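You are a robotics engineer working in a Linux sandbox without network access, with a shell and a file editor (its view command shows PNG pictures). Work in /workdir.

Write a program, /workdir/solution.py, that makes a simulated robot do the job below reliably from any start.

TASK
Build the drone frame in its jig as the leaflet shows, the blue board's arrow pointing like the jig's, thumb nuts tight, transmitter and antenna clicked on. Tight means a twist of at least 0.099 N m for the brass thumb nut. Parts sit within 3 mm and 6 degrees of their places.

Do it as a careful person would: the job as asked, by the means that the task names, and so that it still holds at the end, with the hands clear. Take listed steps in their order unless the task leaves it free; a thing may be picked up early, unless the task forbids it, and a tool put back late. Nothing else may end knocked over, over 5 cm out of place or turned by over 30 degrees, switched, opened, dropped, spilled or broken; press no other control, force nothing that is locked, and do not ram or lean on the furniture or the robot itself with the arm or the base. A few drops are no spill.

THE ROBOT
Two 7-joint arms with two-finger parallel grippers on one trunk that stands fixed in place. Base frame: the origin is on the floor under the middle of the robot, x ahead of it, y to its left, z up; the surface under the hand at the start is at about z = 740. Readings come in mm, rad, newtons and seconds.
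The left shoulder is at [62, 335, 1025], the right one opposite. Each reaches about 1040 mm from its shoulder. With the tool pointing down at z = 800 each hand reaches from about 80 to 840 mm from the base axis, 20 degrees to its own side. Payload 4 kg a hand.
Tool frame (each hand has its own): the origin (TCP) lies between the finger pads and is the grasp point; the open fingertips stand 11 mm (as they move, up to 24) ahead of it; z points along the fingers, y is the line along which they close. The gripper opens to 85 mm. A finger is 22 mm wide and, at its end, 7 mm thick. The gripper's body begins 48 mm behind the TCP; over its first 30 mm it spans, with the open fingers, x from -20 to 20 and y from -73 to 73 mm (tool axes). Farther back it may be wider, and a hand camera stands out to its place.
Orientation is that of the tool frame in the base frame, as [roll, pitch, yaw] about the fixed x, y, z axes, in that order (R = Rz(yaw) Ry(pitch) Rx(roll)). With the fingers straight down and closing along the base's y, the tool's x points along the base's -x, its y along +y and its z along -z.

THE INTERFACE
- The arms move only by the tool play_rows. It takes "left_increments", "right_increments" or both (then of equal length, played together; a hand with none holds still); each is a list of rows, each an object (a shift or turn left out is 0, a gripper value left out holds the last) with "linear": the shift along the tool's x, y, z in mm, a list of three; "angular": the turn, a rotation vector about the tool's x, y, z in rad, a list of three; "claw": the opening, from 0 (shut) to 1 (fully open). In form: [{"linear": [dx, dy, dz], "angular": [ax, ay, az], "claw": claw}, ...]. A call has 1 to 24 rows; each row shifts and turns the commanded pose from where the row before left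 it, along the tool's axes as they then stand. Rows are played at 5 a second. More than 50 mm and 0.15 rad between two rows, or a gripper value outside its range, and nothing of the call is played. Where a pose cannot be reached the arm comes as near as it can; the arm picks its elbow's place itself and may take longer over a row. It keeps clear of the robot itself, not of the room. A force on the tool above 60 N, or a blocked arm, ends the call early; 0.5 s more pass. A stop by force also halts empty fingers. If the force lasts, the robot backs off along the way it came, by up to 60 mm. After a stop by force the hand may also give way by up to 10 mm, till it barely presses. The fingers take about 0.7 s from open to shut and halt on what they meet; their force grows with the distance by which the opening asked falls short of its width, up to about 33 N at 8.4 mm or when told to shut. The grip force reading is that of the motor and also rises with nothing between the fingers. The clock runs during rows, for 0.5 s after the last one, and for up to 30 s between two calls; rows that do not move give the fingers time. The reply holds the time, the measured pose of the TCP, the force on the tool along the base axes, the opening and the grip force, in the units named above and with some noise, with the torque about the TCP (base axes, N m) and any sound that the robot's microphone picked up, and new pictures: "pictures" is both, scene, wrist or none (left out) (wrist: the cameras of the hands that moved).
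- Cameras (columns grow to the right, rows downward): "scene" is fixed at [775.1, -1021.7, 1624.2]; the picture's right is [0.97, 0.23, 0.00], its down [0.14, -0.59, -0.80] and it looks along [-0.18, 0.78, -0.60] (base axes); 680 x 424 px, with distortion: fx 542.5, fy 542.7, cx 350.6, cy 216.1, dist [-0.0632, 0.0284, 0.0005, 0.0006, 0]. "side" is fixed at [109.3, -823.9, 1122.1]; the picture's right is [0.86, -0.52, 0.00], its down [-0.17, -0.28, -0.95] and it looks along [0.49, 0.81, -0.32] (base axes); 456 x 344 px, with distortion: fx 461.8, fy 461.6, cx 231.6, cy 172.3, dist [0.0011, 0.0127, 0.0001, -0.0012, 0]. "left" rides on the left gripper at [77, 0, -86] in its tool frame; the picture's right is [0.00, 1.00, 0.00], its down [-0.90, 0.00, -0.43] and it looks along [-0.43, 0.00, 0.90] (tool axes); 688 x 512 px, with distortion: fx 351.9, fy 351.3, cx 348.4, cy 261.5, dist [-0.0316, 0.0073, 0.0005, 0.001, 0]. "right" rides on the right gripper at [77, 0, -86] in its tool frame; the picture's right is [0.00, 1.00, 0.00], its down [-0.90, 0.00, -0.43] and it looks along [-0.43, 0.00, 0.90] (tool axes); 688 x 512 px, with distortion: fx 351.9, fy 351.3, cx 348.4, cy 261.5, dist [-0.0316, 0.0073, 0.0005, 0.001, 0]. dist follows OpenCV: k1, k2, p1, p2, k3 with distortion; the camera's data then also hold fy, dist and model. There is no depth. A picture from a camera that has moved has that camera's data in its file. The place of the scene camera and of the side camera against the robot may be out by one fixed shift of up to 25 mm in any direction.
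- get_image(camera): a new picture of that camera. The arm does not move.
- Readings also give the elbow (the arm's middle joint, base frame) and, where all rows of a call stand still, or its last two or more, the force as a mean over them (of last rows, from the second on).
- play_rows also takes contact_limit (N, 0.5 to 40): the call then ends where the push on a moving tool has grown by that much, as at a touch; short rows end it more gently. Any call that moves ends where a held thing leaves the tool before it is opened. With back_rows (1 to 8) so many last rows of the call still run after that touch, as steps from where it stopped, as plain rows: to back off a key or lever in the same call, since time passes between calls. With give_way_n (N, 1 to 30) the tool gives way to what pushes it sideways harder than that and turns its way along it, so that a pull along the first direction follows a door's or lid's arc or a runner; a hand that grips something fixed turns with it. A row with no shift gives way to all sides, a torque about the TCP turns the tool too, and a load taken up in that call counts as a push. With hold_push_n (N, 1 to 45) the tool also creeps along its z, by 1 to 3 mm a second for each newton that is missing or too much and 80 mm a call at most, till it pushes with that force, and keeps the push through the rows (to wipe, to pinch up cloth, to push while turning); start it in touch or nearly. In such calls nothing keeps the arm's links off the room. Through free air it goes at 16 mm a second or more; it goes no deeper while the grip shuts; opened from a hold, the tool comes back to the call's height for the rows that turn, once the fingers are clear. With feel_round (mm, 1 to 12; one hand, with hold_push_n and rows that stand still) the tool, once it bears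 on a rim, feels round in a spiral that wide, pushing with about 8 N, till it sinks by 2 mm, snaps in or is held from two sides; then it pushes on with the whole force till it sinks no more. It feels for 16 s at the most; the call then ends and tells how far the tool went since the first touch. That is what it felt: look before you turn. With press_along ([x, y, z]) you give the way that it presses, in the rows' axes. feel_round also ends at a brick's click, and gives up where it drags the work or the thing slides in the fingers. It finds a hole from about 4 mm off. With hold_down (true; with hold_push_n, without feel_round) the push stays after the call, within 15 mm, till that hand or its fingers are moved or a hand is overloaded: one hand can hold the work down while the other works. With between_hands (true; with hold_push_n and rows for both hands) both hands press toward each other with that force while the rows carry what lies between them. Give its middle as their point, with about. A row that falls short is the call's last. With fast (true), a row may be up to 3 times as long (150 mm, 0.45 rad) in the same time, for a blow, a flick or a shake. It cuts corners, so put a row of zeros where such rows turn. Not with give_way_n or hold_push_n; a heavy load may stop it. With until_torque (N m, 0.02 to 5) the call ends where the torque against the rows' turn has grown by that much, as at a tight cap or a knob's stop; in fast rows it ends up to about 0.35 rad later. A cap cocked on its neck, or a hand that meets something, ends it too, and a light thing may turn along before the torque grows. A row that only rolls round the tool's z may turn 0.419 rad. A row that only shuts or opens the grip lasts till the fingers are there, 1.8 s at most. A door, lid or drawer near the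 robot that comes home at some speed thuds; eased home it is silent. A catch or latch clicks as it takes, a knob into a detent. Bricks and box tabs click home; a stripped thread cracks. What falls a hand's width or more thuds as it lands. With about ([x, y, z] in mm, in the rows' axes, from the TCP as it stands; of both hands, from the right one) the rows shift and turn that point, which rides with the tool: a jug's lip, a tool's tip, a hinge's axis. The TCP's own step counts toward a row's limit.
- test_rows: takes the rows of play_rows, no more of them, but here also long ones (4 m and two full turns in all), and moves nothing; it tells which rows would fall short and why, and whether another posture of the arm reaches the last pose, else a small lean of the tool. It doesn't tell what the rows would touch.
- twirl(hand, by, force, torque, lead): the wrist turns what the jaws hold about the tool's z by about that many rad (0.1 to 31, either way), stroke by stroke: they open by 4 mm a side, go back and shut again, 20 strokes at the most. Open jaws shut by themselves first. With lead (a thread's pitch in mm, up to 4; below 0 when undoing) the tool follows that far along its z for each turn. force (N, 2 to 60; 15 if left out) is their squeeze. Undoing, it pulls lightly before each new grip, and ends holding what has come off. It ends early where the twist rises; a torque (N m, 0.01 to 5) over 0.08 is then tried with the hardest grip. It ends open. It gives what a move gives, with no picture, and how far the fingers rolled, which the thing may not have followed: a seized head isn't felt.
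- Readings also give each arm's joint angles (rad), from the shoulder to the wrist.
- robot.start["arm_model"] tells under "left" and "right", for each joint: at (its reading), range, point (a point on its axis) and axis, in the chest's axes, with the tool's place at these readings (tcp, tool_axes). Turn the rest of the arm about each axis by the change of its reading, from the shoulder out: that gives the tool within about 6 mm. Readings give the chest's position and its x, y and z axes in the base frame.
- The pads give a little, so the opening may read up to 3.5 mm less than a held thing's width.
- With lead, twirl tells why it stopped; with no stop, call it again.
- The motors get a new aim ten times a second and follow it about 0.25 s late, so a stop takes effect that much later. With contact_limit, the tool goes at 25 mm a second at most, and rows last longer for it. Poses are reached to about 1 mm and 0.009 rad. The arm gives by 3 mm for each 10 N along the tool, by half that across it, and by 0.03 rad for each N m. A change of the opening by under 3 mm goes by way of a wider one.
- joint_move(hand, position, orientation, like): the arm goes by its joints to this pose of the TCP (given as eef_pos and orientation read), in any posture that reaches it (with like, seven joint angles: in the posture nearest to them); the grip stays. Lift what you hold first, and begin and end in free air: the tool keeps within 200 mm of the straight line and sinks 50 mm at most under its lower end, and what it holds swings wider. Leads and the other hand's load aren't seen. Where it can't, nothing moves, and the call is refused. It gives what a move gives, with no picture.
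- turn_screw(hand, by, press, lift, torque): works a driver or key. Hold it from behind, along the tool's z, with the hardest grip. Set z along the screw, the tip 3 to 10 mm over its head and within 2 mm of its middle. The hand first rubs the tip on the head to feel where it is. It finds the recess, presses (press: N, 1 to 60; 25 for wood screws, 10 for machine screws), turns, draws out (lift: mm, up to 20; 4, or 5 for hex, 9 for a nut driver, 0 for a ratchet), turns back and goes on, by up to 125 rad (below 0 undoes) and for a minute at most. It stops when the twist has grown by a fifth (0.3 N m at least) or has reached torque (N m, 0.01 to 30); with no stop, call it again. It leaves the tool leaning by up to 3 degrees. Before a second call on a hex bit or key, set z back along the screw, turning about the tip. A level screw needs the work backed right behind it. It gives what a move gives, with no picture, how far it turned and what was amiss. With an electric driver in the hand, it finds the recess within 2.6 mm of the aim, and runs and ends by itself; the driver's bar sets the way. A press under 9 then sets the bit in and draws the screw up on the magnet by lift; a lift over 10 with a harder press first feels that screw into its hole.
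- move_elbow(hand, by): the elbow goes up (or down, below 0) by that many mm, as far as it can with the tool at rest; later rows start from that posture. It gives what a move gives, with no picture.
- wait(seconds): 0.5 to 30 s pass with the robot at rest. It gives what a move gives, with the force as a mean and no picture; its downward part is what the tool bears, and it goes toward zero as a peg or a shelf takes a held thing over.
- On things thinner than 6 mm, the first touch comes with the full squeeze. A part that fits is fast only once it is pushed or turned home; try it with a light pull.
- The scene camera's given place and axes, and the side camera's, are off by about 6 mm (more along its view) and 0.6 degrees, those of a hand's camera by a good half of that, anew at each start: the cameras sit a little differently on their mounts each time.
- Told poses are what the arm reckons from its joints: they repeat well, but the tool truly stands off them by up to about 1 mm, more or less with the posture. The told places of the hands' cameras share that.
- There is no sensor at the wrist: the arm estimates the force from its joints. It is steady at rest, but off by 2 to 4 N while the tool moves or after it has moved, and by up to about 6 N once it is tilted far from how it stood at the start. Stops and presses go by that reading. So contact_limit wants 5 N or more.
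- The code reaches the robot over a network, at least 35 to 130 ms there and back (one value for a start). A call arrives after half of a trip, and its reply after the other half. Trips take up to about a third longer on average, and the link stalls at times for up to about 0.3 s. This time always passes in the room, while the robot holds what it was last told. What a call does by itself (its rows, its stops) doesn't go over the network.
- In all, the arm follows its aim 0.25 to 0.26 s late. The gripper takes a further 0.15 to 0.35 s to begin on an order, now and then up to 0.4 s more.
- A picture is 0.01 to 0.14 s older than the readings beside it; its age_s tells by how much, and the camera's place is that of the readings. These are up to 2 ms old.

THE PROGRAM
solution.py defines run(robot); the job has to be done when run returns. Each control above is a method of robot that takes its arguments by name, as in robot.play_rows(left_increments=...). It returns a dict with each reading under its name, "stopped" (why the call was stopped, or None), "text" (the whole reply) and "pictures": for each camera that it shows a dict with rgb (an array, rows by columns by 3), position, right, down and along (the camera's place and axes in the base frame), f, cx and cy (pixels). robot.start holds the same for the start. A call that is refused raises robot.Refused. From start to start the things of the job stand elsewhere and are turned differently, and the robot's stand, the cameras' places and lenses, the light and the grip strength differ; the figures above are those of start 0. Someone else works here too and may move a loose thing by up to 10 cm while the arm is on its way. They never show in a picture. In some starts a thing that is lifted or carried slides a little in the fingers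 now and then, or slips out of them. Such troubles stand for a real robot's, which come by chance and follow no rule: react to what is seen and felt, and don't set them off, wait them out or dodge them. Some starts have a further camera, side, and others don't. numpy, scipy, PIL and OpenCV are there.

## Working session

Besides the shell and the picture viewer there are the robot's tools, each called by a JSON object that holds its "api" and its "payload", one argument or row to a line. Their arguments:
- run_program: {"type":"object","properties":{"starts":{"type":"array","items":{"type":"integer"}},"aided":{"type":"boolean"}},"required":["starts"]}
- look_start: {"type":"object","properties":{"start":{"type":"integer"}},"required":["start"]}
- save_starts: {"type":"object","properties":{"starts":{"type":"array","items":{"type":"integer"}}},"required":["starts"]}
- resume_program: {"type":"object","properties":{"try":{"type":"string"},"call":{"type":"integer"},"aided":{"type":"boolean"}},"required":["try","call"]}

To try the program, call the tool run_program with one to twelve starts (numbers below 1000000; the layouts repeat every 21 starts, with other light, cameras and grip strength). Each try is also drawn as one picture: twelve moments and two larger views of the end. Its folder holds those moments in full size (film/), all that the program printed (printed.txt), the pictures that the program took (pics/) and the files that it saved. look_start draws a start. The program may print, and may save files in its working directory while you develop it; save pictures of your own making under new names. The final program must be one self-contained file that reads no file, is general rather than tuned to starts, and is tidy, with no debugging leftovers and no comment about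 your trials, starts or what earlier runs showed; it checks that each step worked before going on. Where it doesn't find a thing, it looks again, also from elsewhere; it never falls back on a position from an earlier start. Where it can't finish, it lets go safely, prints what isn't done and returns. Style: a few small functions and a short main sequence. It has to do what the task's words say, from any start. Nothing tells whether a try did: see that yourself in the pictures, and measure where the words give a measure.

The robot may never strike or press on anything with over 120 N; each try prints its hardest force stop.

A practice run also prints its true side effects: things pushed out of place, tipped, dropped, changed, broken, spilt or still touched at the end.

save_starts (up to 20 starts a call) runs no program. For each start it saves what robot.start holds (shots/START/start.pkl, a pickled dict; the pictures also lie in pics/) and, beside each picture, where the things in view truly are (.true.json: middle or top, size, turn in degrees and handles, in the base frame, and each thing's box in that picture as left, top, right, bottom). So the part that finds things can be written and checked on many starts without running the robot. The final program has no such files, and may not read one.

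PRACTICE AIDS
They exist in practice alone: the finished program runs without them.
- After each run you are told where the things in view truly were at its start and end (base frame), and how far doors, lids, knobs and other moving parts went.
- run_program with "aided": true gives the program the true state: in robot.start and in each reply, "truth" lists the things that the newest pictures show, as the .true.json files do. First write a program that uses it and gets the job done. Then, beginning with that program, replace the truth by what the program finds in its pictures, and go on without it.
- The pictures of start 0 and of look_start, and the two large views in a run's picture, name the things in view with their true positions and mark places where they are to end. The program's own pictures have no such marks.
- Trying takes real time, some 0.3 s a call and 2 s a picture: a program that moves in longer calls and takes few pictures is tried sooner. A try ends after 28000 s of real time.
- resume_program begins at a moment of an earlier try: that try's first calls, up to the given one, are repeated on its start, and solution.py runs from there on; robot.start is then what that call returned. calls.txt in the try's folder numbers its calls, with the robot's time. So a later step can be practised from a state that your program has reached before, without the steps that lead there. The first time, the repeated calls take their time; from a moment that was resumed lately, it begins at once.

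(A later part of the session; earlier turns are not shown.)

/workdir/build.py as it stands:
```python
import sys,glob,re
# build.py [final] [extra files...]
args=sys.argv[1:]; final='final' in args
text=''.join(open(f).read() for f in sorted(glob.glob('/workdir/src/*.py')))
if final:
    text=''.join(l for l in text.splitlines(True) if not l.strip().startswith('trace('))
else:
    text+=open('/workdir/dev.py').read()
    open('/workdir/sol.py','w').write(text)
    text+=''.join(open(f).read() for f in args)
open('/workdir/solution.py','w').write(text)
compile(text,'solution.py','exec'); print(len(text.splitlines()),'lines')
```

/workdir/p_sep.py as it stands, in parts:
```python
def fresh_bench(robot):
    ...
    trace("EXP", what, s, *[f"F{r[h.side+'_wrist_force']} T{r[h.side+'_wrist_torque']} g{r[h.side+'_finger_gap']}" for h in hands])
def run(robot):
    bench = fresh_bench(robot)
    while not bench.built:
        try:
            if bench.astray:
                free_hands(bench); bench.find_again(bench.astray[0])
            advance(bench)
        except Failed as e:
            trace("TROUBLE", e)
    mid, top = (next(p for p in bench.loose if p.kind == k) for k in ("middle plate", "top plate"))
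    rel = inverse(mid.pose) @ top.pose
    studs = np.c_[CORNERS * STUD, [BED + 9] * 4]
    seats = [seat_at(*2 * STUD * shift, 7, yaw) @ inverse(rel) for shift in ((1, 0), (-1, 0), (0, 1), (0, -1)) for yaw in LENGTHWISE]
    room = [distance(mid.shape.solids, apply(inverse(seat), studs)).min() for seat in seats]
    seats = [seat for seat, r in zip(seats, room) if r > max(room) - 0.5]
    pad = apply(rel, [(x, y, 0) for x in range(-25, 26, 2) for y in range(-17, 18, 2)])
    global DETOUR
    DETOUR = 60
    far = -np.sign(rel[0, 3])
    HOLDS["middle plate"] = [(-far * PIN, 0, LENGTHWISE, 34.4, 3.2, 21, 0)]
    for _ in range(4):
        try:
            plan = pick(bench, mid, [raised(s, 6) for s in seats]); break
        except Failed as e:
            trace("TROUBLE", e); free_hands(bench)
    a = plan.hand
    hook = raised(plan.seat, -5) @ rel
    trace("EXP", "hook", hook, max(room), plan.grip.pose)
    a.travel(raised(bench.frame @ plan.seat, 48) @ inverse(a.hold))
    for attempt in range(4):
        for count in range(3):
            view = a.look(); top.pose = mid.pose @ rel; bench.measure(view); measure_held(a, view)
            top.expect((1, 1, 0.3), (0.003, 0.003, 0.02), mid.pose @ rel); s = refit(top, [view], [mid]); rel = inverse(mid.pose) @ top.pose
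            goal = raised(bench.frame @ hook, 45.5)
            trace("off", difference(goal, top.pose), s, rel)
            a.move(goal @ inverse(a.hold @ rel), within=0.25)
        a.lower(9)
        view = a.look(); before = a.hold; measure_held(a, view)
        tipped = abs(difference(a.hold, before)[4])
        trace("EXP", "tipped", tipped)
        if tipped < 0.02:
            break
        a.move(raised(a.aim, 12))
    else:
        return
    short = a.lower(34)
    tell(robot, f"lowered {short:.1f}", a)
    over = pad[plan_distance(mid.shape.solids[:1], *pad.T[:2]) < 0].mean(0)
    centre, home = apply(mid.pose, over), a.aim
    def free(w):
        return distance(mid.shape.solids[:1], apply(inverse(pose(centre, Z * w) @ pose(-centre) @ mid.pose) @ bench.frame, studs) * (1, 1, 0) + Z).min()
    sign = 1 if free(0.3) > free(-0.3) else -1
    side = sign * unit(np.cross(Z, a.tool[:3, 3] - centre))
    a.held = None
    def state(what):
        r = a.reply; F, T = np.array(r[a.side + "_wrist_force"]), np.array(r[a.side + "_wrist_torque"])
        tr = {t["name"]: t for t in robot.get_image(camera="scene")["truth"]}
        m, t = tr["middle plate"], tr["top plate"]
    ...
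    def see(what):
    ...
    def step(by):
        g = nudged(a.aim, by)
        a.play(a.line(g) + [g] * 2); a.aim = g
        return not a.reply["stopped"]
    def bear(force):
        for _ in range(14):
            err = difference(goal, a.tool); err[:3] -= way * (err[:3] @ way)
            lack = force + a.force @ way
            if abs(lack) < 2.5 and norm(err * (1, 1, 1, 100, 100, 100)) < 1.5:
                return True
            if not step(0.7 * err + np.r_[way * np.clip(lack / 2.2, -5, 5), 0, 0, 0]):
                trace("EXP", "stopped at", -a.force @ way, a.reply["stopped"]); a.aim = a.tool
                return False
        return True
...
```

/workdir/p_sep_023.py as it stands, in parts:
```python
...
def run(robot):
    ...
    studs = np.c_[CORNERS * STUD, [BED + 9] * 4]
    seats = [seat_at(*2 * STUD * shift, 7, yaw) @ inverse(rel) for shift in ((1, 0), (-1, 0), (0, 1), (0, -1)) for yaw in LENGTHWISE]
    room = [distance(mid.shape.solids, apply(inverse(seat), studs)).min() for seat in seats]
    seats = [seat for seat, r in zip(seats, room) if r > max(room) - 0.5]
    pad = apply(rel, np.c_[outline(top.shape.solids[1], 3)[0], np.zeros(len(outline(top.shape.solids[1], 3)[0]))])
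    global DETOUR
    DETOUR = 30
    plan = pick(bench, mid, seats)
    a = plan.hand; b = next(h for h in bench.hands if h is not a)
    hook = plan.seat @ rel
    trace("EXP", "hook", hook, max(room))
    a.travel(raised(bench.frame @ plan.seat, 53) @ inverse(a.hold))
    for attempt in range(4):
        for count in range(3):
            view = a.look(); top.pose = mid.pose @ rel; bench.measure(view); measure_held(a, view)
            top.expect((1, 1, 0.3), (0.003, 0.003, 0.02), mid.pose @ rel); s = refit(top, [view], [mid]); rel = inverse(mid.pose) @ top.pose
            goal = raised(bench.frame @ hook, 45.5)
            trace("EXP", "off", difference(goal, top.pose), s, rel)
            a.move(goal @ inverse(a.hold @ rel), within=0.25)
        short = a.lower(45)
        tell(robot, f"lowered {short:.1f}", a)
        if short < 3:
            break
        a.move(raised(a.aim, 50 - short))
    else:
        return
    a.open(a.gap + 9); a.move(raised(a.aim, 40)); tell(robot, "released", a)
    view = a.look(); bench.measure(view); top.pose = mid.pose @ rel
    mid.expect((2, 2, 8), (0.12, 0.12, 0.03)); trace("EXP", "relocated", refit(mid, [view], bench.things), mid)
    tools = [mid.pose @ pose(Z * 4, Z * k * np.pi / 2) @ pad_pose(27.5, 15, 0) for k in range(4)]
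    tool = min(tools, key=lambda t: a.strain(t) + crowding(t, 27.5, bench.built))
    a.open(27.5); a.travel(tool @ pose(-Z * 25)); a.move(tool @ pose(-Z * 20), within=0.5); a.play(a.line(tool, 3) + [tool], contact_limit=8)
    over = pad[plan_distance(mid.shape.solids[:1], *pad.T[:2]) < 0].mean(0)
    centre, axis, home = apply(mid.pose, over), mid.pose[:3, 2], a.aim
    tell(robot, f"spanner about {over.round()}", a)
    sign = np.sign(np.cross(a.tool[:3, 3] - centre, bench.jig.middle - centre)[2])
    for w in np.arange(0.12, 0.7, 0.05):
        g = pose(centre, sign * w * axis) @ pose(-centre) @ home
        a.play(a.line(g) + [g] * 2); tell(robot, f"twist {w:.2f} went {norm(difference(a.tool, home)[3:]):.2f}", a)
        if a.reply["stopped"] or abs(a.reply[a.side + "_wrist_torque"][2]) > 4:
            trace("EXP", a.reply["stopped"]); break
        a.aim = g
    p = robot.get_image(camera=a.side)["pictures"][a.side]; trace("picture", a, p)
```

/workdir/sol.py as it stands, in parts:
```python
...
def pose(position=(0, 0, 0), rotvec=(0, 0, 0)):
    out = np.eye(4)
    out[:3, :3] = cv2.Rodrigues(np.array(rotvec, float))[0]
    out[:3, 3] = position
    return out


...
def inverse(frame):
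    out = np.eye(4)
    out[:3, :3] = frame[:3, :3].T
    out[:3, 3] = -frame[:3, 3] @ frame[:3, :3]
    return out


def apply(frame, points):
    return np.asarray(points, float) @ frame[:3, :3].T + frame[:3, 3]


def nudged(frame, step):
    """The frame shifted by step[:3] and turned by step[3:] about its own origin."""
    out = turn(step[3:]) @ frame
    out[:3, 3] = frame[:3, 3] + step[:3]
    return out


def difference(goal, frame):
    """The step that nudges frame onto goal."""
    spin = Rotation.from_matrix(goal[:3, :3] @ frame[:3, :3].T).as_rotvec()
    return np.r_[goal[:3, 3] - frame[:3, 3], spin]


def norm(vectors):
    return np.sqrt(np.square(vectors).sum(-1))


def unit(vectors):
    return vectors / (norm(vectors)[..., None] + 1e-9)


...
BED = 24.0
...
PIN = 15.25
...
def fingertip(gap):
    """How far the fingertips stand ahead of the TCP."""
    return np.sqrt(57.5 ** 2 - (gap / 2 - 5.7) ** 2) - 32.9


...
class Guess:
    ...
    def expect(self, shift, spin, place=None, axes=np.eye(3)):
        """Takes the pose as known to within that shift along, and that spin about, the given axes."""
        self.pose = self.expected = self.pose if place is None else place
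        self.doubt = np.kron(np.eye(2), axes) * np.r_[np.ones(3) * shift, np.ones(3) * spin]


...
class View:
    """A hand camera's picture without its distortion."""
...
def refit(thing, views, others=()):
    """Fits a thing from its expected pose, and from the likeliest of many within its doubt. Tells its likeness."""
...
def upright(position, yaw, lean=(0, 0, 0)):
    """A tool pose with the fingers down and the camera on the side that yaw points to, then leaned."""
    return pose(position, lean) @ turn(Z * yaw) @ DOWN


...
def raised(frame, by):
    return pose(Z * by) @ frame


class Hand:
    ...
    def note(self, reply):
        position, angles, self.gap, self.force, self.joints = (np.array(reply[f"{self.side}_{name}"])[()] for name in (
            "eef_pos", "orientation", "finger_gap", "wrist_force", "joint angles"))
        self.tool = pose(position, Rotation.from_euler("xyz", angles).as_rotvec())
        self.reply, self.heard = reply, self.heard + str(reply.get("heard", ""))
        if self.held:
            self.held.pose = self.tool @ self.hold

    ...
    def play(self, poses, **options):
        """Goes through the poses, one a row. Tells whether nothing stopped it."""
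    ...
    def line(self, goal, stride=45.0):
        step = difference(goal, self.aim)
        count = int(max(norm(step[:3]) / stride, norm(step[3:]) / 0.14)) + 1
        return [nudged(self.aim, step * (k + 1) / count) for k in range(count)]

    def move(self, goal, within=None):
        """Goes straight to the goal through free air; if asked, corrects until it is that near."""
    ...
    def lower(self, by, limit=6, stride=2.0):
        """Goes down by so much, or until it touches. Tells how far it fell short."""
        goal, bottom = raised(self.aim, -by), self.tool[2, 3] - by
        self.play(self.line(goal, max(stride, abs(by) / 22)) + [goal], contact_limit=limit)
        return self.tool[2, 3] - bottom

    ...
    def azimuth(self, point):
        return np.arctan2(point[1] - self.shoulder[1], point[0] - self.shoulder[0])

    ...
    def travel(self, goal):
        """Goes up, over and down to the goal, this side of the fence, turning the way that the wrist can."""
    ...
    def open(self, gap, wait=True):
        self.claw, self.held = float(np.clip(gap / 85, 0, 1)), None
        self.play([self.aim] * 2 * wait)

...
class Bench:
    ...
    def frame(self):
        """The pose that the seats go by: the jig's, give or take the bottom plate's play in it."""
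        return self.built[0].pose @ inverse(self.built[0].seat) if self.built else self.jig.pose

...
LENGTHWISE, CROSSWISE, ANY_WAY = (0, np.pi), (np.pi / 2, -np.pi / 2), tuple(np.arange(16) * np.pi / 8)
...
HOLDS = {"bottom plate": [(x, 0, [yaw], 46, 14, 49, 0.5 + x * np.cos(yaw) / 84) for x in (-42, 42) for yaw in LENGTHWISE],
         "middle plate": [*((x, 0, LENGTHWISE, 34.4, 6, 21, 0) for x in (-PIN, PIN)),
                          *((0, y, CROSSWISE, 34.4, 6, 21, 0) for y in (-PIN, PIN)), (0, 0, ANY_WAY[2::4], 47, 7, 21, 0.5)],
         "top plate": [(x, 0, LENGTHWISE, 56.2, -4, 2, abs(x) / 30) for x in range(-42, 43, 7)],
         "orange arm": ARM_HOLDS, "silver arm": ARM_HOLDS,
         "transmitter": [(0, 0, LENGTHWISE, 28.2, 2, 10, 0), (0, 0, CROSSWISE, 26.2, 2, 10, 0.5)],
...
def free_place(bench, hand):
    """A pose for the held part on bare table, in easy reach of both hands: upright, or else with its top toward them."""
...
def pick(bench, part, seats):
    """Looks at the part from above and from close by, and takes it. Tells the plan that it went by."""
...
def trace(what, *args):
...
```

```bash
cd /workdir; awk '$1>=97 && $1<450' runs/027_start154/log.txt | grep -v EXP | sed -E 's/ q\[[^]]*\]//; s/, /,/g; s/ +\. l / /; s/stopped in.*/STOP/' | cut -c1-135
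```

```text
   97.7 19 {'contact_limit': 6} [612.90 12.40 802.60 y-5.1 l-0.7,-0.1] e(0.41 -0.80 0.19 0.18 0.09 -0.07) g34.1 F[0.5,-0.6,2.5]  
   99.7 3  [613.10 11.90 802.50 y-4.8 l-0.6,0.1] e(1.07 3.68 0.02 0.30 0.25 0.22) g34.1 F[1.5,3.9,2.4]  
  100.9 3  [612.90 11.40 801.60 y-4.6 l-0.1,-0.2] e(1.49 8.14 -1.02 0.89 0.15 0.60) g34.1 F[0.3,8.0,3.4]  
  102.0 3  [613.40 10.80 802.70 y-4.6 l0.1,-0.0] e(2.51 12.50 -0.69 1.53 0.26 0.97) g34.1 F[-0.6,12.6,3.1]  
  103.2 3  [613.30 10.30 803.10 y-4.7 l0.2,-0.2] e(3.31 16.94 -0.30 2.21 0.15 1.22) g34.1 F[0.3,18.6,5.2]  
  104.4 3  [613.50 9.90 803.20 y-4.6 l-0.0,0.0] e(4.38 21.49 0.06 2.63 0.30 1.61) g34.1 F[-0.4,24.0,5.1]  
  105.6 3  [613.40 9.70 802.20 y-4.8 l0.2,-0.3] e(5.31 26.22 -0.61 3.33 0.06 1.76) g34.1 F[-2.3,30.5,7.3]  
  106.8 3  [613.60 9.40 802.40 y-5.0 l0.1,-0.3] e(6.48 30.85 -0.78 3.86 -0.07 1.78) g34.1 F[-3.4,34.3,7.4]  
  108.0 3  [614.10 8.80 803.50 y-5.1 l0.5,-0.3] e(8.11 35.16 0.09 4.82 -0.24 1.75) g34.3 F[-5.0,37.4,9.2]  
  109.7 3  [614.20 10.60 801.90 y-5.4 l0.8,-0.2] e(9.72 41.85 -0.98 5.96 -0.31 1.46) g34.8 F[-1.3,2.6,-0.4] STOP
  110.9 3  [614.30 10.20 803.00 y-5.1 l0.5,-0.4] e(1.57 4.48 0.53 0.74 -0.30 0.09) g34.8 F[-1.1,8.7,1.6]  {'stops so far': 1}
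  112.1 3  [614.30 9.80 803.20 y-4.8 l0.2,-0.0] e(3.14 8.96 0.92 1.32 -0.10 0.38) g34.8 F[1.4,12.3,3.4]  {'stops so far': 1}
  113.3 3  [614.40 8.90 803.70 y-4.7 l0.1,-0.2] e(4.83 12.94 1.75 1.85 -0.20 0.70) g34.8 F[-1.4,16.5,5.7]  {'stops so far': 1}
  114.4 3  [613.60 9.00 803.50 y-4.8 l-0.1,-0.3] e(5.74 17.91 2.23 2.22 -0.35 0.87) g34.8 F[1.8,21.5,8.5]  {'stops so far': 1}
  115.6 3  [613.70 8.90 802.70 y-4.9 l0.1,0.1] e(7.00 22.74 1.96 2.88 -0.09 0.94) g34.8 F[0.1,29.5,7.4]  {'stops so far': 1}
  116.8 3  [613.60 8.60 802.60 y-4.8 l0.3,-0.3] e(8.13 27.35 1.83 3.65 -0.35 1.20) g34.8 F[-1.5,32.3,8.5]  {'stops so far': 1}
  118.0 3  [613.50 8.20 802.80 y-5.0 l0.4,-0.2] e(9.17 31.44 1.93 4.44 -0.39 1.22) g34.8 F[-2.1,32.2,9.3]  {'stops so far': 1}
  119.7 3  [613.90 10.20 801.70 y-5.2 l0.8,-0.5] e(10.68 38.02 0.87 5.64 -0.74 1.09) g34.8 F[-0.3,2.6,-0.8] STOP
  120.8 3  [614.10 9.80 802.80 y-5.1 l0.4,-0.3] e(1.49 4.49 0.38 0.63 -0.04 0.04) g34.8 F[0.3,6.2,0.1]  {'stops so far': 2}
  122.0 3  [613.80 9.00 804.00 y-4.7 l0.4,-0.3] e(2.64 8.58 1.63 1.45 -0.21 0.44) g34.8 F[1.4,11.7,3.5]  {'stops so far': 2}
  123.2 3  [613.90 8.80 803.50 y-4.6 l0.3,-0.1] e(4.03 13.30 2.02 2.15 -0.18 0.84) g34.8 F[-0.5,19.6,6.4]  {'stops so far': 2}
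  124.4 3  [613.80 8.50 803.70 y-4.6 l0.2,-0.2] e(5.31 17.90 2.75 2.75 -0.30 1.20) g34.8 F[2.5,24.9,7.0]  {'stops so far': 2}
  125.6 3  [613.50 9.00 802.90 y-4.9 l-0.4,-0.1] e(6.26 22.44 2.63 2.82 -0.24 1.22) g34.8 F[0.2,29.5,8.8]  {'stops so far': 2}
  126.8 3  [613.40 8.50 802.70 y-4.8 l-0.2,-0.1] e(6.98 24.02 2.58 3.24 -0.23 1.45) g34.8 F[1.7,31.4,9.1]  {'stops so far': 2}
  128.0 3  [612.80 8.40 802.40 y-5.3 l-0.3,0.0] e(7.09 25.09 2.30 3.50 -0.12 1.19) g34.8 F[0.6,31.5,7.0]  {'stops so far': 2}
  129.1 3  [613.00 8.40 802.20 y-4.9 l-0.7,-0.2] e(7.58 26.28 1.90 3.36 -0.25 1.48) g34.8 F[1.7,31.2,6.8]  {'stops so far': 2}
  130.3 3  [612.80 8.40 801.50 y-4.9 l-0.5,-0.4] e(7.82 27.54 0.87 3.57 -0.47 1.59) g34.8 F[2.0,32.1,6.6]  {'stops so far': 2}
  193.4 3  [611.20 3.00 802.90 y-5.0 l-0.8,-0.0] e(5.79 23.88 0.84 3.07 -0.14 1.60) g34.3 F[0.7,30.2,6.5]  {'stops so far': 2}
  194.5 3  [611.40 2.40 804.00 y-4.9 l-0.5,-0.1] e(5.56 25.13 2.04 3.32 -0.13 1.80) g34.3 F[-2.2,31.3,8.4]  {'stops so far': 2}
  195.7 3  [611.90 2.60 802.50 y-4.8 l-0.5,-0.1] e(5.79 26.80 1.40 3.49 -0.10 2.02) g34.3 F[-1.6,32.3,8.7]  {'stops so far': 2}
  258.9 3  [612.50 0.80 802.80 y-5.1 l-0.4,-0.2] e(6.92 27.07 2.33 3.67 -0.24 1.66) g34.3 F[1.5,30.8,6.7]  {'stops so far': 2}
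  260.1 3  [612.40 0.60 802.80 y-5.1 l-0.1,-0.3] e(7.41 28.32 2.35 4.18 -0.38 1.66) g34.3 F[1.0,32.8,8.3]  {'stops so far': 2}
  447.3 3  [612.80 0.40 801.70 y-5.2 l-0.4,-0.1] e(8.40 28.96 1.47 4.35 -0.29 1.25) g34.8 F[-2.1,31.7,7.6]  {'stops so far': 2}
  448.5 3  [612.40 0.90 801.20 y-5.3 l-0.8,-0.4] e(8.80 30.62 0.21 4.15 -0.63 1.13) g34.8 F[-0.6,32.5,6.5]  {'stops so far': 2}
  449.7 3  [612.30 0.30 803.30 y-5.3 l-0.7,-0.5] e(9.15 30.78 1.21 4.27 -0.88 1.00) g34.8 F[1.0,32.7,6.9]  {'stops so far': 2}
```

```bash
cd /workdir && cat > t_maze.py <<'E'
import numpy as np, heapq, sys
def cols(hx,h=2.3):
    out=[(0,0,42-h,28)]
    for s in (1,-1):
        out+=[(s*(hx+42+h)/2,0,(hx-42-h)/2,28),(s*42,0,h,21-h),(s*42,(49+h)/2,h,(7-h)/2),(s*42,-(49+h)/2,h,(7-h)/2)]
    return out
M=np.array(cols(79)+[(a*15.25,b*15.25,1.8,1.8) for a in(1,-1) for b in (1,-1)]+[(-66,10,1.3,1.3),(-66,-10,1.3,1.3)])
T=np.array(cols(52)+[(0,0,26,18)])
mask=np.ones((len(M),len(T)),bool); mask[9:,:9]=False
def pen(x,y,w):
    c,s=np.cos(w),np.sin(w); C,S=abs(c),abs(s)
    tx=x+c*T[:,0]-s*T[:,1]; ty=y+s*T[:,0]+c*T[:,1]
    dx=tx-M[:,:1]; dy=ty-M[:,1:2]
    a,b=M[:,2:3],M[:,3:4]; p,q=T[:,2],T[:,3]
    return np.minimum(np.minimum(a+C*p+S*q-abs(dx),b+S*p+C*q-abs(dy)),np.minimum(p+C*a+S*b-abs(c*dx+s*dy),q+S*a+C*b-abs(-s*dx+c*dy)))
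L={1:(33,10,79),2:(-54,-22,72),5:(48,-12,167),7:(40,6,95),10:(-27,-42,83),16:(16,14,7),17:(-24,37,129),18:(46,8,168),19:(-79,-9,47),20:(-5,-9,73)}
if __name__=="__main__":
  for n,(x,y,w) in L.items():
    S={}
    def st(k):
        if k not in S: S[k]=(pen(x+2*k[0],y+2*k[1],np.radians(w+3*k[2]))>0.3)&mask
        return S[k]
    q=[(0,(0,0,0))]; done=set(); res=None
    while q and len(done)<40000:
        d,k=heapq.heappop(q)
        if k in done: continue
        done.add(k); a=st(k)
        if not a[:9,9].any(): res=(d,k); break
        for m in [(i,j,l) for i in(-1,0,1) for j in(-1,0,1) for l in(-1,0,1) if i or j or l]:
            k2=(k[0]+m[0],k[1]+m[1],k[2]+m[2])
            if k2 not in done and not (st(k2)&~a).any(): heapq.heappush(q,(d+np.sqrt(4*m[0]**2+4*m[1]**2+3.2*m[2]**2),k2))
    a=st((0,0,0))
    print(n,'pairs plate',a[:9,:9].sum(),'pad',a[:9,9].sum(),'pins',a[9:,9].sum(),res and (round(res[0]),2*res[1][0],2*res[1][1],3*res[1][2]),len(done))
E
export OMP_NUM_THREADS=1; time python t_maze.py
```

```text
1 pairs plate 7 pad 4 pins 1 (67, 64, 2, 12) 3517
2 pairs plate 12 pad 4 pins 1 None 487
5 pairs plate 8 pad 4 pins 0 (38, 0, -36, 9) 5818
7 pairs plate 5 pad 4 pins 0 (59, 58, 0, -3) 3161
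10 pairs plate 11 pad 3 pins 0 (14, 0, -14, 0) 58
16 pairs plate 10 pad 3 pins 1 (35, 0, 34, -3) 490
17 pairs plate 8 pad 1 pins 1 (23, 0, 22, 6) 1920
18 pairs plate 7 pad 4 pins 0 (41, 0, 38, 12) 5567
19 pairs plate 11 pad 1 pins 2 None 427
20 pairs plate 5 pad 1 pins 2 None 193
real	0m6.211s
user	0m5.574s
sys	0m0.043s
```

```bash
cd /workdir && python - <<'E'
s=open('p_sep.py').read()
s=s.replace("short = a.lower(34)","short = a.lower(40)")
i=s.index('    def bear(force):')
s=s[:i]+'''    b = next(h for h in bench.hands if h is not a)
    end = np.sign(bench.frame[1, 0] * b.shoulder[1])
    spot = apply(bench.frame, (end * 68, 0, BED + 3))
    if norm((spot - a.tool[:3, 3])[:2]) < 140:
        trace("EXP", "hands too near"); return
    press = upright(spot + 2 * Z, b.azimuth(spot), 0.25 * end * bench.frame[:3, 1]) @ pose(-Z * fingertip(0))
    b.open(0); b.travel(raised(press, 10)); b.lower(14); b.move(raised(b.aim, -4))
    trace("EXP", "holding", b.force)
    def bear(force, count):
        for _ in range(count):
            err = difference(goal, a.tool); err[:3] -= way * (err[:3] @ way)
            lack = force + a.force @ way
            if abs(lack) < 2.5 and norm(err * (1, 1, 1, 100, 100, 100)) < 1.5:
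                break
            if abs(a.gap - 34.2) > 2 or norm(a.tool[:3, 3] - goal[:3, 3]) > 25 or norm(a.aim[:3, 3] - a.tool[:3, 3]) > 36:
                return False
            if not step(0.5 * err + np.r_[way * np.clip(lack / 2.2, -4, 4), 0, 0, 0]):
                a.aim = a.tool
                return False
        return True
    see("start")
    for k in range(12):
        if not bear(20 if k < 3 else 31, 8 if k in (0, 3) else 1):
            trace("EXP", "aborted", a.reply["stopped"]); break
        a.note(robot.wait(seconds=15))
        see(f"{a.reply['time']:.0f} d{(a.tool[:3, 3] - goal[:3, 3]) @ way:.1f}")
    a.play(a.line(a.tool, 8))
    p = robot.get_image(camera=a.side)["pictures"][a.side]; trace("picture", a, p)
'''
s=s.replace('''    seats = [seat for seat, r in zip(seats, room) if r > max(room) - 0.5]
''','''    seats = [seat for seat, r in zip(seats, room) if r > max(room) - 0.5 and (bench.frame @ seat @ rel)[1, 3] > bench.frame[1, 3]]
''')
open('p_sep.py','w').write(s)
E
python build.py p_sep.py
```

```text
1684 lines
```

{"api": "run_program", "payload": {
  "starts": [154,157],
  "aided": true
}}

```text
start 154: the program crashed; ended at 77 s after 54 calls; force stops 0; side effects: fr mid is still touched; picture: runs/028_start154/film.png
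truly, at the start (base frame, mm): bottom plate middle [455.0, 236.0, 765.0], turned 84.0 degrees; middle plate middle [724.0, 339.0, 764.0], turned -18.0 degrees; top plate middle [764.0, 332.0, 754.0], turned -103.0 degrees; orange motor arm middle [352.0, -297.0, 757.0], turned 54.0 degrees; orange motor arm middle [653.0, -112.0, 757.0], turned -45.0 degrees; silver motor arm middle [694.0, -377.0, 757.0], turned 20.0 degrees; silver motor arm middle [426.0, -1.0, 757.0], turned 141.0 degrees; purple spacer middle [720.0, -304.0, 763.0], turned 3.0 degrees; purple spacer middle [582.0, -339.0, 755.0], turned -134.0 degrees; purple spacer middle [496.0, -131.0, 755.0], turned 89.0 degrees; purple spacer middle [447.0, -213.0, 755.0], turned 162.0 degrees; red speed controller middle [523.0, 498.0, 754.0], turned -113.0 degrees; blue flight controller middle [722.0, 233.0, 749.0], turned -165.0 degrees; orange camera middle [838.0, 484.0, 750.0], turned -7.0 degrees; brass thumb nut middle [488.0, -340.0, 745.0], turned 120.0 degrees; brass thumb nut middle [733.0, -215.0, 747.0], turned 43.0 degrees
truly, at the end (base frame, mm): bottom plate middle [638.0, 100.0, 789.0], turned 90.0 degrees; middle plate middle [724.0, 339.0, 765.0], turned -18.0 degrees; top plate middle [764.0, 332.0, 754.0], turned -103.0 degrees; orange motor arm middle [352.0, -297.0, 757.0], turned 54.0 degrees; orange motor arm middle [653.0, -112.0, 757.0], turned -45.0 degrees; silver motor arm middle [694.0, -377.0, 757.0], turned 20.0 degrees; silver motor arm middle [426.0, -1.0, 757.0], turned 141.0 degrees; purple spacer middle [720.0, -304.0, 763.0], turned 3.0 degrees; purple spacer middle [582.0, -339.0, 755.0], turned -134.0 degrees; purple spacer middle [496.0, -131.0, 755.0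], turned 89.0 degrees; purple spacer middle [447.0, -213.0, 755.0], turned 162.0 degrees; red speed controller middle [523.0, 498.0, 754.0], turned -113.0 degrees; blue flight controller middle [471.0, 50.0, 744.0], turned 180.0 degrees; orange camera middle [838.0, 484.0, 750.0], turned -7.0 degrees; brass thumb nut middle [488.0, -340.0, 745.0], turned 120.0 degrees; brass thumb nut middle [781.0, -45.0, 745.0], turned 25.0 degrees
Traceback (most recent call last):
  File "solution.py", line 1605, in run
    hook = raised(plan.seat, -5) @ rel
           ~~~~~~^^^^^^^^^^^^^^^
  File "solution.py", line 747, in raised
    return pose(Z * by) @ frame
           ~~~~~~~~~~~~~^~~~~~~
ValueError: matmul: Input operand 1 does not have enough dimensions (has 0, gufunc core with signature (n?,k),(k,m?)->(n?,m?) requires 1)

start 157: the program ran to its end; ended at 195 s after 109 calls; force stops 0; side effects: fr bottom is still touched; fr mid is still touched; picture: runs/028_start157/film.png
truly, at the start (base frame, mm): bottom plate middle [389.0, 275.0, 777.0], turned -158.0 degrees; middle plate middle [585.0, 260.0, 765.0], turned -164.0 degrees; top plate middle [599.0, 308.0, 754.0], turned -81.0 degrees; orange motor arm middle [392.0, 35.0, 757.0], turned 114.0 degrees; orange motor arm middle [464.0, -179.0, 757.0], turned 0.0 degrees; silver motor arm middle [692.0, -157.0, 757.0], turned -52.0 degrees; silver motor arm middle [865.0, -249.0, 757.0], turned -153.0 degrees; purple spacer middle [635.0, -292.0, 763.0], turned -154.0 degrees; purple spacer middle [556.0, -174.0, 755.0], turned 149.0 degrees; purple spacer middle [479.0, -9.0, 755.0], turned 59.0 degrees; purple spacer middle [731.0, -416.0, 755.0], turned 135.0 degrees; red speed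 controller middle [589.0, 423.0, 754.0], turned -98.0 degrees; blue flight controller middle [983.0, 415.0, 744.0], turned 124.0 degrees; orange camera middle [812.0, 335.0, 750.0], turned -102.0 degrees; brass thumb nut middle [618.0, -125.0, 745.0], turned 90.0 degrees; brass thumb nut middle [771.0, -308.0, 745.0], turned 44.0 degrees
truly, at the end (base frame, mm): bottom plate middle [638.0, 51.0, 789.0], turned -90.0 degrees; middle plate middle [660.0, 181.0, 782.0], turned 7.0 degrees; top plate middle [638.0, 135.0, 773.0], turned 90.0 degrees; orange motor arm middle [392.0, 35.0, 757.0], turned 114.0 degrees; orange motor arm middle [464.0, -179.0, 757.0], turned 0.0 degrees; silver motor arm middle [692.0, -157.0, 757.0], turned -52.0 degrees; silver motor arm middle [865.0, -249.0, 757.0], turned -153.0 degrees; purple spacer middle [635.0, -292.0, 763.0], turned -154.0 degrees; purple spacer middle [556.0, -174.0, 755.0], turned 149.0 degrees; purple spacer middle [479.0, -9.0, 755.0], turned 59.0 degrees; purple spacer middle [731.0, -416.0, 755.0], turned 135.0 degrees; red speed controller middle [589.0, 423.0, 754.0], turned -98.0 degrees; blue flight controller middle [983.0, 415.0, 744.0], turned 124.0 degrees; orange camera middle [812.0, 335.0, 750.0], turned -102.0 degrees; brass thumb nut middle [618.0, -125.0, 745.0], turned 90.0 degrees; brass thumb nut middle [771.0, -308.0, 745.0], turned 44.0 degrees
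```

```bash
cd /workdir && W=100 ./ex 028
```

```text
== runs/028_start154
== runs/028_start157
67.2 hook [-84.00 0.00 32.00 y180.0 t-0,0] 53.38 [-12.67 0.00 28.36 y0.0 l-0,11.5]
92.9 tipped 0.00
98.3 lowered 2.2 rel [-28,-42,-10] yaw 83 tilt 1,0 foot 771,770 F[0.2,2.9,3.7] T[-0.47,-0.06,0.18] g
108.2 holding [-1.8,-2.2,8.9]
108.2 start V -26.4,-41.4 y83.7 (0.6,0.7) t1,1,0 z773 F5 g34.1 
115.9 131 d2.7 V -26.2,-41.2 y83.7 (0.6,0.6) t0,1,0 z773 F18 g34.1 
133.5 149 d2.7 V -26.2,-41.3 y83.5 (0.6,0.6) t1,1,0 z773 F19 g34.1 
133.5 166 d2.8 V -26.3,-41.4 y83.5 (0.6,0.7) t1,1,0 z773 F19 g34.1 
175.7 191 d3.1 V -26.5,-41.6 y83.3 (0.5,0.7) t1,1,0 z773 F28 g34.1 
193.7 aborted stopped in row 3 (left hand): the arm was blocked; the commanded pose is now the measu
```

```bash
cd /workdir && cat > t_visc.py <<'E'
from t_maze import *
import cv2
def rect(b,x=0,y=0,w=0):
    p=b[:2]+np.array([(1,1),(-1,1),(-1,-1),(1,-1)])*b[2:]; c,s=np.cos(w),np.sin(w)
    return np.float32(p@np.array([[c,s],[-s,c]])+(x,y))
def contacts(x,y,w):
    a=(pen(x,y,w)>0.3)&mask; out=[]; pad=[]
    for i,j in zip(*np.nonzero(a)):
        if i>=9: P=M[i:i+1,:2]
        else:
            ar,P=cv2.intersectConvexConvex(rect(M[i]),rect(T[j],x,y,w))
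            if P is None: continue
            P=P.reshape(-1,2)
        out.append(P); pad+=[(j==9)+(i>=9)]*len(P)
    return np.vstack(out),np.array(pad)
if __name__=="__main__":
  for n,(x,y,w) in L.items():
    P,k=contacts(x,y,np.radians(w)); c=P.mean(0)
    A=np.c_[np.ones(len(P)),P-(x,y)]; h=np.linalg.lstsq(A,np.where(k==0,2.0,np.where(k==1,0,1.7)),rcond=None)[0]
    print(n,len(P),(k==1).sum(),c.round(),'sum r2',int(((P-c)**2).sum()),'r',np.sqrt(((P-c)**2).sum(1).mean()).round(),'z',h[0].round(2),'tilt',np.degrees(h[1:]).round(1))
E
python t_visc.py
```

```text
1 45 17 [33. -1.] sum r2 40515 r 30.0 z 1.12 tilt [-0.3 -0.7]
2 67 17 [-43.   4.] sum r2 44562 r 26.0 z 0.87 tilt [0.3 1.3]
5 50 17 [30. -9.] sum r2 47005 r 31.0 z 0.98 tilt [-1.   0.4]
7 36 16 [42.  4.] sum r2 25915 r 27.0 z 1.1 tilt [ 0.  -0.4]
10 56 12 [-33.  -8.] sum r2 29512 r 23.0 z 0.47 tilt [0.2 1.8]
16 53 13 [26.  8.] sum r2 80825 r 39.0 z 1.46 tilt [-0.1 -0.6]
17 37 5 [-16.  13.] sum r2 34709 r 31.0 z 1.5 tilt [ 0.1 -0.5]
18 45 17 [31.  9.] sum r2 40401 r 30.0 z 1.02 tilt [-0.9 -0.3]
19 52 7 [-47.  10.] sum r2 22539 r 21.0 z 0.61 tilt [1.7 0.5]
20 26 6 [4. 7.] sum r2 36215 r 37.0 z 1.42 tilt [0.2 0.3]
```

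```bash
cd /workdir && cp p_sep.py p_sep_028.py && python - <<'E'
s=open('p_sep.py').read()
head=s[:s.index('def run(robot):')]
body='''def run(robot):
    bench = fresh_bench(robot)
    mid, top = (next(p for p in bench.loose if p.kind == k) for k in ("middle plate", "top plate"))
    rel = inverse(mid.pose) @ top.pose
    HOLDS["middle plate"] = [(np.sign(rel[0, 3]) * PIN, 0, LENGTHWISE, 34.4, 3.2, 21, 0)]
    global PITCHES
    PITCHES = (0,)
    plan = pick(bench, mid, [])
    a = plan.hand
    bench.loose.remove(top)
    skin = mid.shape.skin
    mid.shape.skin = np.vstack([skin, apply(rel, top.shape.skin)])
    place = free_place(bench, a)
    mid.shape.skin = skin
    trace("EXP", "place", place)
    a.travel(raised(place, 10) @ inverse(a.hold)); a.lower(14)
    hold, a.held = a.hold, None
    def see(what):
        nonlocal rel, hold
        view = View(a, robot.get_image(camera=a.side)["pictures"][a.side])
        mid.expect((2, 1, 2), (0.02, 0.03, 0.05), view.tool @ hold, view.tool[:3, :3])
        s1 = refit(mid, [view]); hold = inverse(view.tool) @ mid.pose
        top.expect((3, 3, 0.1), (0.003, 0.003, 0.08), mid.pose @ rel); s2 = refit(top, [view], [mid]); rel = inverse(mid.pose) @ top.pose
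        trace("EXP", f"{what} {a.reply['time']:.0f} d{(a.tool[:3, 3] - goal[:3, 3]) @ way:.1f} V {rel[0,3]:.1f},{rel[1,3]:.1f} y{np.degrees(np.arctan2(rel[1,0], rel[0,0])):.1f} ({s1:.1f},{s2:.1f}) F{-a.force @ way:.0f} N{a.force[2]:.0f} g{a.gap}")
    way = unit(-np.sign(rel[1, 3]) * mid.pose[:3, 1] * (1, 1, 0))
    goal = a.tool
    def bear(press, force, count):
        for _ in range(count):
            err = difference(goal, a.tool); err[:3] -= way * (err[:3] @ way); err[2] = 0
            lack, light = force + a.force @ way, press - a.force[2]
            if abs(lack) < 2.5 and abs(light) < 4 and norm(err * (1, 1, 1, 100, 100, 100)) < 1.5:
                break
            if abs(a.gap - 34.2) > 2 or norm(a.tool[:3, 3] - goal[:3, 3]) > 22 or norm(a.aim[:3, 3] - a.tool[:3, 3]) > 38:
                return False
            g = nudged(a.aim, 0.5 * err + np.r_[way * np.clip(lack / 2.2, -3, 3) - Z * np.clip(light / 4, -3, 3), 0, 0, 0])
            a.play(a.line(g) + [g] * 2); a.aim = g
            if a.reply["stopped"]:
                a.aim = a.tool
                return False
        return True
    see("start")
    bear(38, 0, 10); see("pressed")
    for force in (10, 10, 16, 16, 22, 22, 28, 28):
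        if not bear(38, force, 4):
            trace("EXP", "aborted", a.reply["stopped"]); break
        a.note(robot.wait(seconds=15))
        see(f"f{force}")
    a.play(a.line(a.tool, 8)); see("end")
    p = robot.get_image(camera=a.side)["pictures"][a.side]; trace("picture", a, p)
'''
open('p_sep.py','w').write(head+body)
E
python build.py p_sep.py
```

```text
1627 lines
```

{"api": "run_program", "payload": {
  "starts": [154,157,165],
  "aided": true
}}

```text
start 154: the program ran to its end; ended at 115 s after 49 calls; force stops 0; side effects: fr mid is still touched; fr top is still touched; picture: runs/029_start154/film.png
truly, at the start (base frame, mm): bottom plate middle [455.0, 236.0, 765.0], turned 84.0 degrees; middle plate middle [724.0, 339.0, 764.0], turned -18.0 degrees; top plate middle [764.0, 332.0, 754.0], turned -103.0 degrees; orange motor arm middle [352.0, -297.0, 757.0], turned 54.0 degrees; orange motor arm middle [653.0, -112.0, 757.0], turned -45.0 degrees; silver motor arm middle [694.0, -377.0, 757.0], turned 20.0 degrees; silver motor arm middle [426.0, -1.0, 757.0], turned 141.0 degrees; purple spacer middle [720.0, -304.0, 763.0], turned 3.0 degrees; purple spacer middle [582.0, -339.0, 755.0], turned -134.0 degrees; purple spacer middle [496.0, -131.0, 755.0], turned 89.0 degrees; purple spacer middle [447.0, -213.0, 755.0], turned 162.0 degrees; red speed controller middle [523.0, 498.0, 754.0], turned -113.0 degrees; blue flight controller middle [722.0, 233.0, 749.0], turned -165.0 degrees; orange camera middle [838.0, 484.0, 750.0], turned -7.0 degrees; brass thumb nut middle [488.0, -340.0, 745.0], turned 120.0 degrees; brass thumb nut middle [733.0, -215.0, 747.0], turned 43.0 degrees
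truly, at the end (base frame, mm): bottom plate middle [455.0, 236.0, 765.0], turned 84.0 degrees; middle plate middle [350.0, -91.0, 752.0], turned -46.0 degrees; top plate middle [382.0, -116.0, 742.0], turned -131.0 degrees; orange motor arm middle [352.0, -297.0, 757.0], turned 54.0 degrees; orange motor arm middle [653.0, -112.0, 757.0], turned -45.0 degrees; silver motor arm middle [694.0, -377.0, 757.0], turned 20.0 degrees; silver motor arm middle [426.0, -1.0, 757.0], turned 141.0 degrees; purple spacer middle [720.0, -304.0, 763.0], turned 3.0 degrees; purple spacer middle [582.0, -339.0, 755.0], turned -134.0 degrees; purple spacer middle [496.0, -131.0, 755.0], turned 89.0 degrees; purple spacer middle [447.0, -213.0, 755.0], turned 162.0 degrees; red speed controller middle [523.0, 498.0, 754.0], turned -113.0 degrees; blue flight controller middle [722.0, 233.0, 749.0], turned -165.0 degrees; orange camera middle [838.0, 484.0, 750.0], turned -7.0 degrees; brass thumb nut middle [488.0, -340.0, 745.0], turned 120.0 degrees; brass thumb nut middle [781.0, -45.0, 745.0], turned 25.0 degrees

start 157: the program ran to its end; ended at 110 s after 47 calls; force stops 0; side effects: fr mid is still touched; fr top is still touched; picture: runs/029_start157/film.png
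truly, at the start (base frame, mm): bottom plate middle [389.0, 275.0, 777.0], turned -158.0 degrees; middle plate middle [585.0, 260.0, 765.0], turned -164.0 degrees; top plate middle [599.0, 308.0, 754.0], turned -81.0 degrees; orange motor arm middle [392.0, 35.0, 757.0], turned 114.0 degrees; orange motor arm middle [464.0, -179.0, 757.0], turned 0.0 degrees; silver motor arm middle [692.0, -157.0, 757.0], turned -52.0 degrees; silver motor arm middle [865.0, -249.0, 757.0], turned -153.0 degrees; purple spacer middle [635.0, -292.0, 763.0], turned -154.0 degrees; purple spacer middle [556.0, -174.0, 755.0], turned 149.0 degrees; purple spacer middle [479.0, -9.0, 755.0], turned 59.0 degrees; purple spacer middle [731.0, -416.0, 755.0], turned 135.0 degrees; red speed controller middle [589.0, 423.0, 754.0], turned -98.0 degrees; blue flight controller middle [983.0, 415.0, 744.0], turned 124.0 degrees; orange camera middle [812.0, 335.0, 750.0], turned -102.0 degrees; brass thumb nut middle [618.0, -125.0, 745.0], turned 90.0 degrees; brass thumb nut middle [771.0, -308.0, 745.0], turned 44.0 degrees
truly, at the end (base frame, mm): bottom plate middle [389.0, 275.0, 777.0], turned -158.0 degrees; middle plate middle [353.0, -148.0, 753.0], turned -158.0 degrees; top plate middle [362.0, -98.0, 743.0], turned -75.0 degrees; orange motor arm middle [392.0, 35.0, 757.0], turned 114.0 degrees; orange motor arm middle [464.0, -179.0, 757.0], turned 0.0 degrees; silver motor arm middle [692.0, -157.0, 757.0], turned -52.0 degrees; silver motor arm middle [865.0, -249.0, 757.0], turned -153.0 degrees; purple spacer middle [635.0, -292.0, 763.0], turned -154.0 degrees; purple spacer middle [556.0, -174.0, 755.0], turned 149.0 degrees; purple spacer middle [479.0, -9.0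, 755.0], turned 59.0 degrees; purple spacer middle [731.0, -416.0, 755.0], turned 135.0 degrees; red speed controller middle [589.0, 423.0, 754.0], turned -98.0 degrees; blue flight controller middle [983.0, 415.0, 744.0], turned 124.0 degrees; orange camera middle [812.0, 335.0, 750.0], turned -102.0 degrees; brass thumb nut middle [618.0, -125.0, 745.0], turned 90.0 degrees; brass thumb nut middle [771.0, -308.0, 745.0], turned 44.0 degrees

start 165: the program crashed; ended at 0 s after 0 calls; force stops 0; side effects: none; picture: runs/029_start165/film.png
truly, at the start (base frame, mm): bottom plate middle [495.0, 96.0, 765.0], turned -91.0 degrees; middle plate middle [761.0, 112.0, 765.0], turned 98.0 degrees; top plate middle [747.0, 156.0, 754.0], turned -94.0 degrees; orange motor arm middle [412.0, -66.0, 757.0], turned 6.0 degrees; orange motor arm middle [668.0, -297.0, 757.0], turned -86.0 degrees; silver motor arm middle [580.0, -286.0, 757.0], turned -51.0 degrees; silver motor arm middle [772.0, -297.0, 757.0], turned -78.0 degrees; purple spacer middle [448.0, -416.0, 755.0], turned -151.0 degrees; purple spacer middle [769.0, -475.0, 763.0], turned 117.0 degrees; purple spacer middle [712.0, -360.0, 755.0], turned -108.0 degrees; purple spacer middle [508.0, -276.0, 755.0], turned -84.0 degrees; red speed controller middle [496.0, 365.0, 754.0], turned -102.0 degrees; blue flight controller middle [461.0, 259.0, 744.0], turned -36.0 degrees; orange camera middle [833.0, 299.0, 750.0], turned 106.0 degrees; brass thumb nut middle [582.0, -520.0, 745.0], turned 162.0 degrees; brass thumb nut middle [742.0, -168.0, 754.0], turned -154.0 degrees
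truly, at the end (base frame, mm): bottom plate middle [495.0, 96.0, 765.0], turned -91.0 degrees; middle plate middle [761.0, 112.0, 765.0], turned 98.0 degrees; top plate middle [747.0, 156.0, 754.0], turned -94.0 degrees; orange motor arm middle [412.0, -66.0, 757.0], turned 6.0 degrees; orange motor arm middle [668.0, -297.0, 757.0], turned -86.0 degrees; silver motor arm middle [580.0, -286.0, 757.0], turned -51.0 degrees; silver motor arm middle [772.0, -297.0, 757.0], turned -78.0 degrees; purple spacer middle [448.0, -416.0, 755.0], turned -151.0 degrees; purple spacer middle [769.0, -475.0, 763.0], turned 117.0 degrees; purple spacer middle [712.0, -360.0, 755.0], turned -108.0 degrees; purple spacer middle [508.0, -276.0, 755.0], turned -84.0 degrees; red speed controller middle [496.0, 365.0, 754.0], turned -102.0 degrees; blue flight controller middle [461.0, 259.0, 744.0], turned -36.0 degrees; orange camera middle [833.0, 299.0, 750.0], turned 106.0 degrees; brass thumb nut middle [582.0, -520.0, 745.0], turned 162.0 degrees; brass thumb nut middle [742.0, -168.0, 754.0], turned -154.0 degrees
Traceback (most recent call last):
  File "solution.py", line 1586, in run
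    plan = pick(bench, mid, [])
  File "solution.py", line 1281, in pick
    plan, views = best_plan(bench, part, seats), []
                  ~~~~~~~~~^^^^^^^^^^^^^^^^^^^^
  File "solution.py", line 1188, in best_plan
    raise Failed(f"the {part.kind} cannot be gripped")
<run_path>.Failed: the middle plate cannot be gripped
```

```bash
cd /workdir && W=100 ./ex 029
```

```text
== runs/029_start154
25.2 place [370.00 -75.00 741.16 y-45.0 t0,0]
35.7 start 36 d0.0 V 39.6,5.8 y-84.6 (0.4,0.7) F2 N3 g34.1
45.8 pressed 46 d-0.1 V 39.7,5.5 y-84.9 (0.3,0.8) F-0 N34 g34.1
51.2 f10 67 d2.7 V 39.6,5.7 y-85.1 (0.4,0.8) F7 N35 g34.1
72.1 f10 88 d5.1 V 39.7,5.9 y-85.3 (0.4,0.8) F5 N36 g34.1
93.0 f16 109 d16.9 V 39.7,6.0 y-85.3 (0.4,0.8) F8 N38 g34.1
112.7 aborted None
114.1 end 114 d25.0 V 39.7,6.0 y-85.4 (0.4,0.8) F1 N3 g34.1
== runs/029_start157
25.9 place [345.00 -125.00 742.34 y-157.5 t0,0]
36.9 start 37 d0.0 V -27,-42.8 y83.7 (0.5,0.6) F1 N-1 g34.1
47.8 pressed 48 d0.6 V -27,-42.5 y83.4 (0.5,0.7) F2 N34 g34.1
50.7 f10 66 d3.9 V -27,-42.5 y83.1 (0.5,0.7) F5 N38 g34.1
67.9 f10 83 d6.0 V -27,-42.5 y83.0 (0.6,0.7) F5 N38 g34.1
88.6 f16 104 d16.8 V -27.1,-42.6 y82.8 (0.6,0.7) F6 N37 g34.1
108.2 aborted None
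109.5 end 110 d23.3 V -27.1,-42.5 y82.8 (0.6,0.7) F1 N-0 g34.1
== runs/029_start165
```

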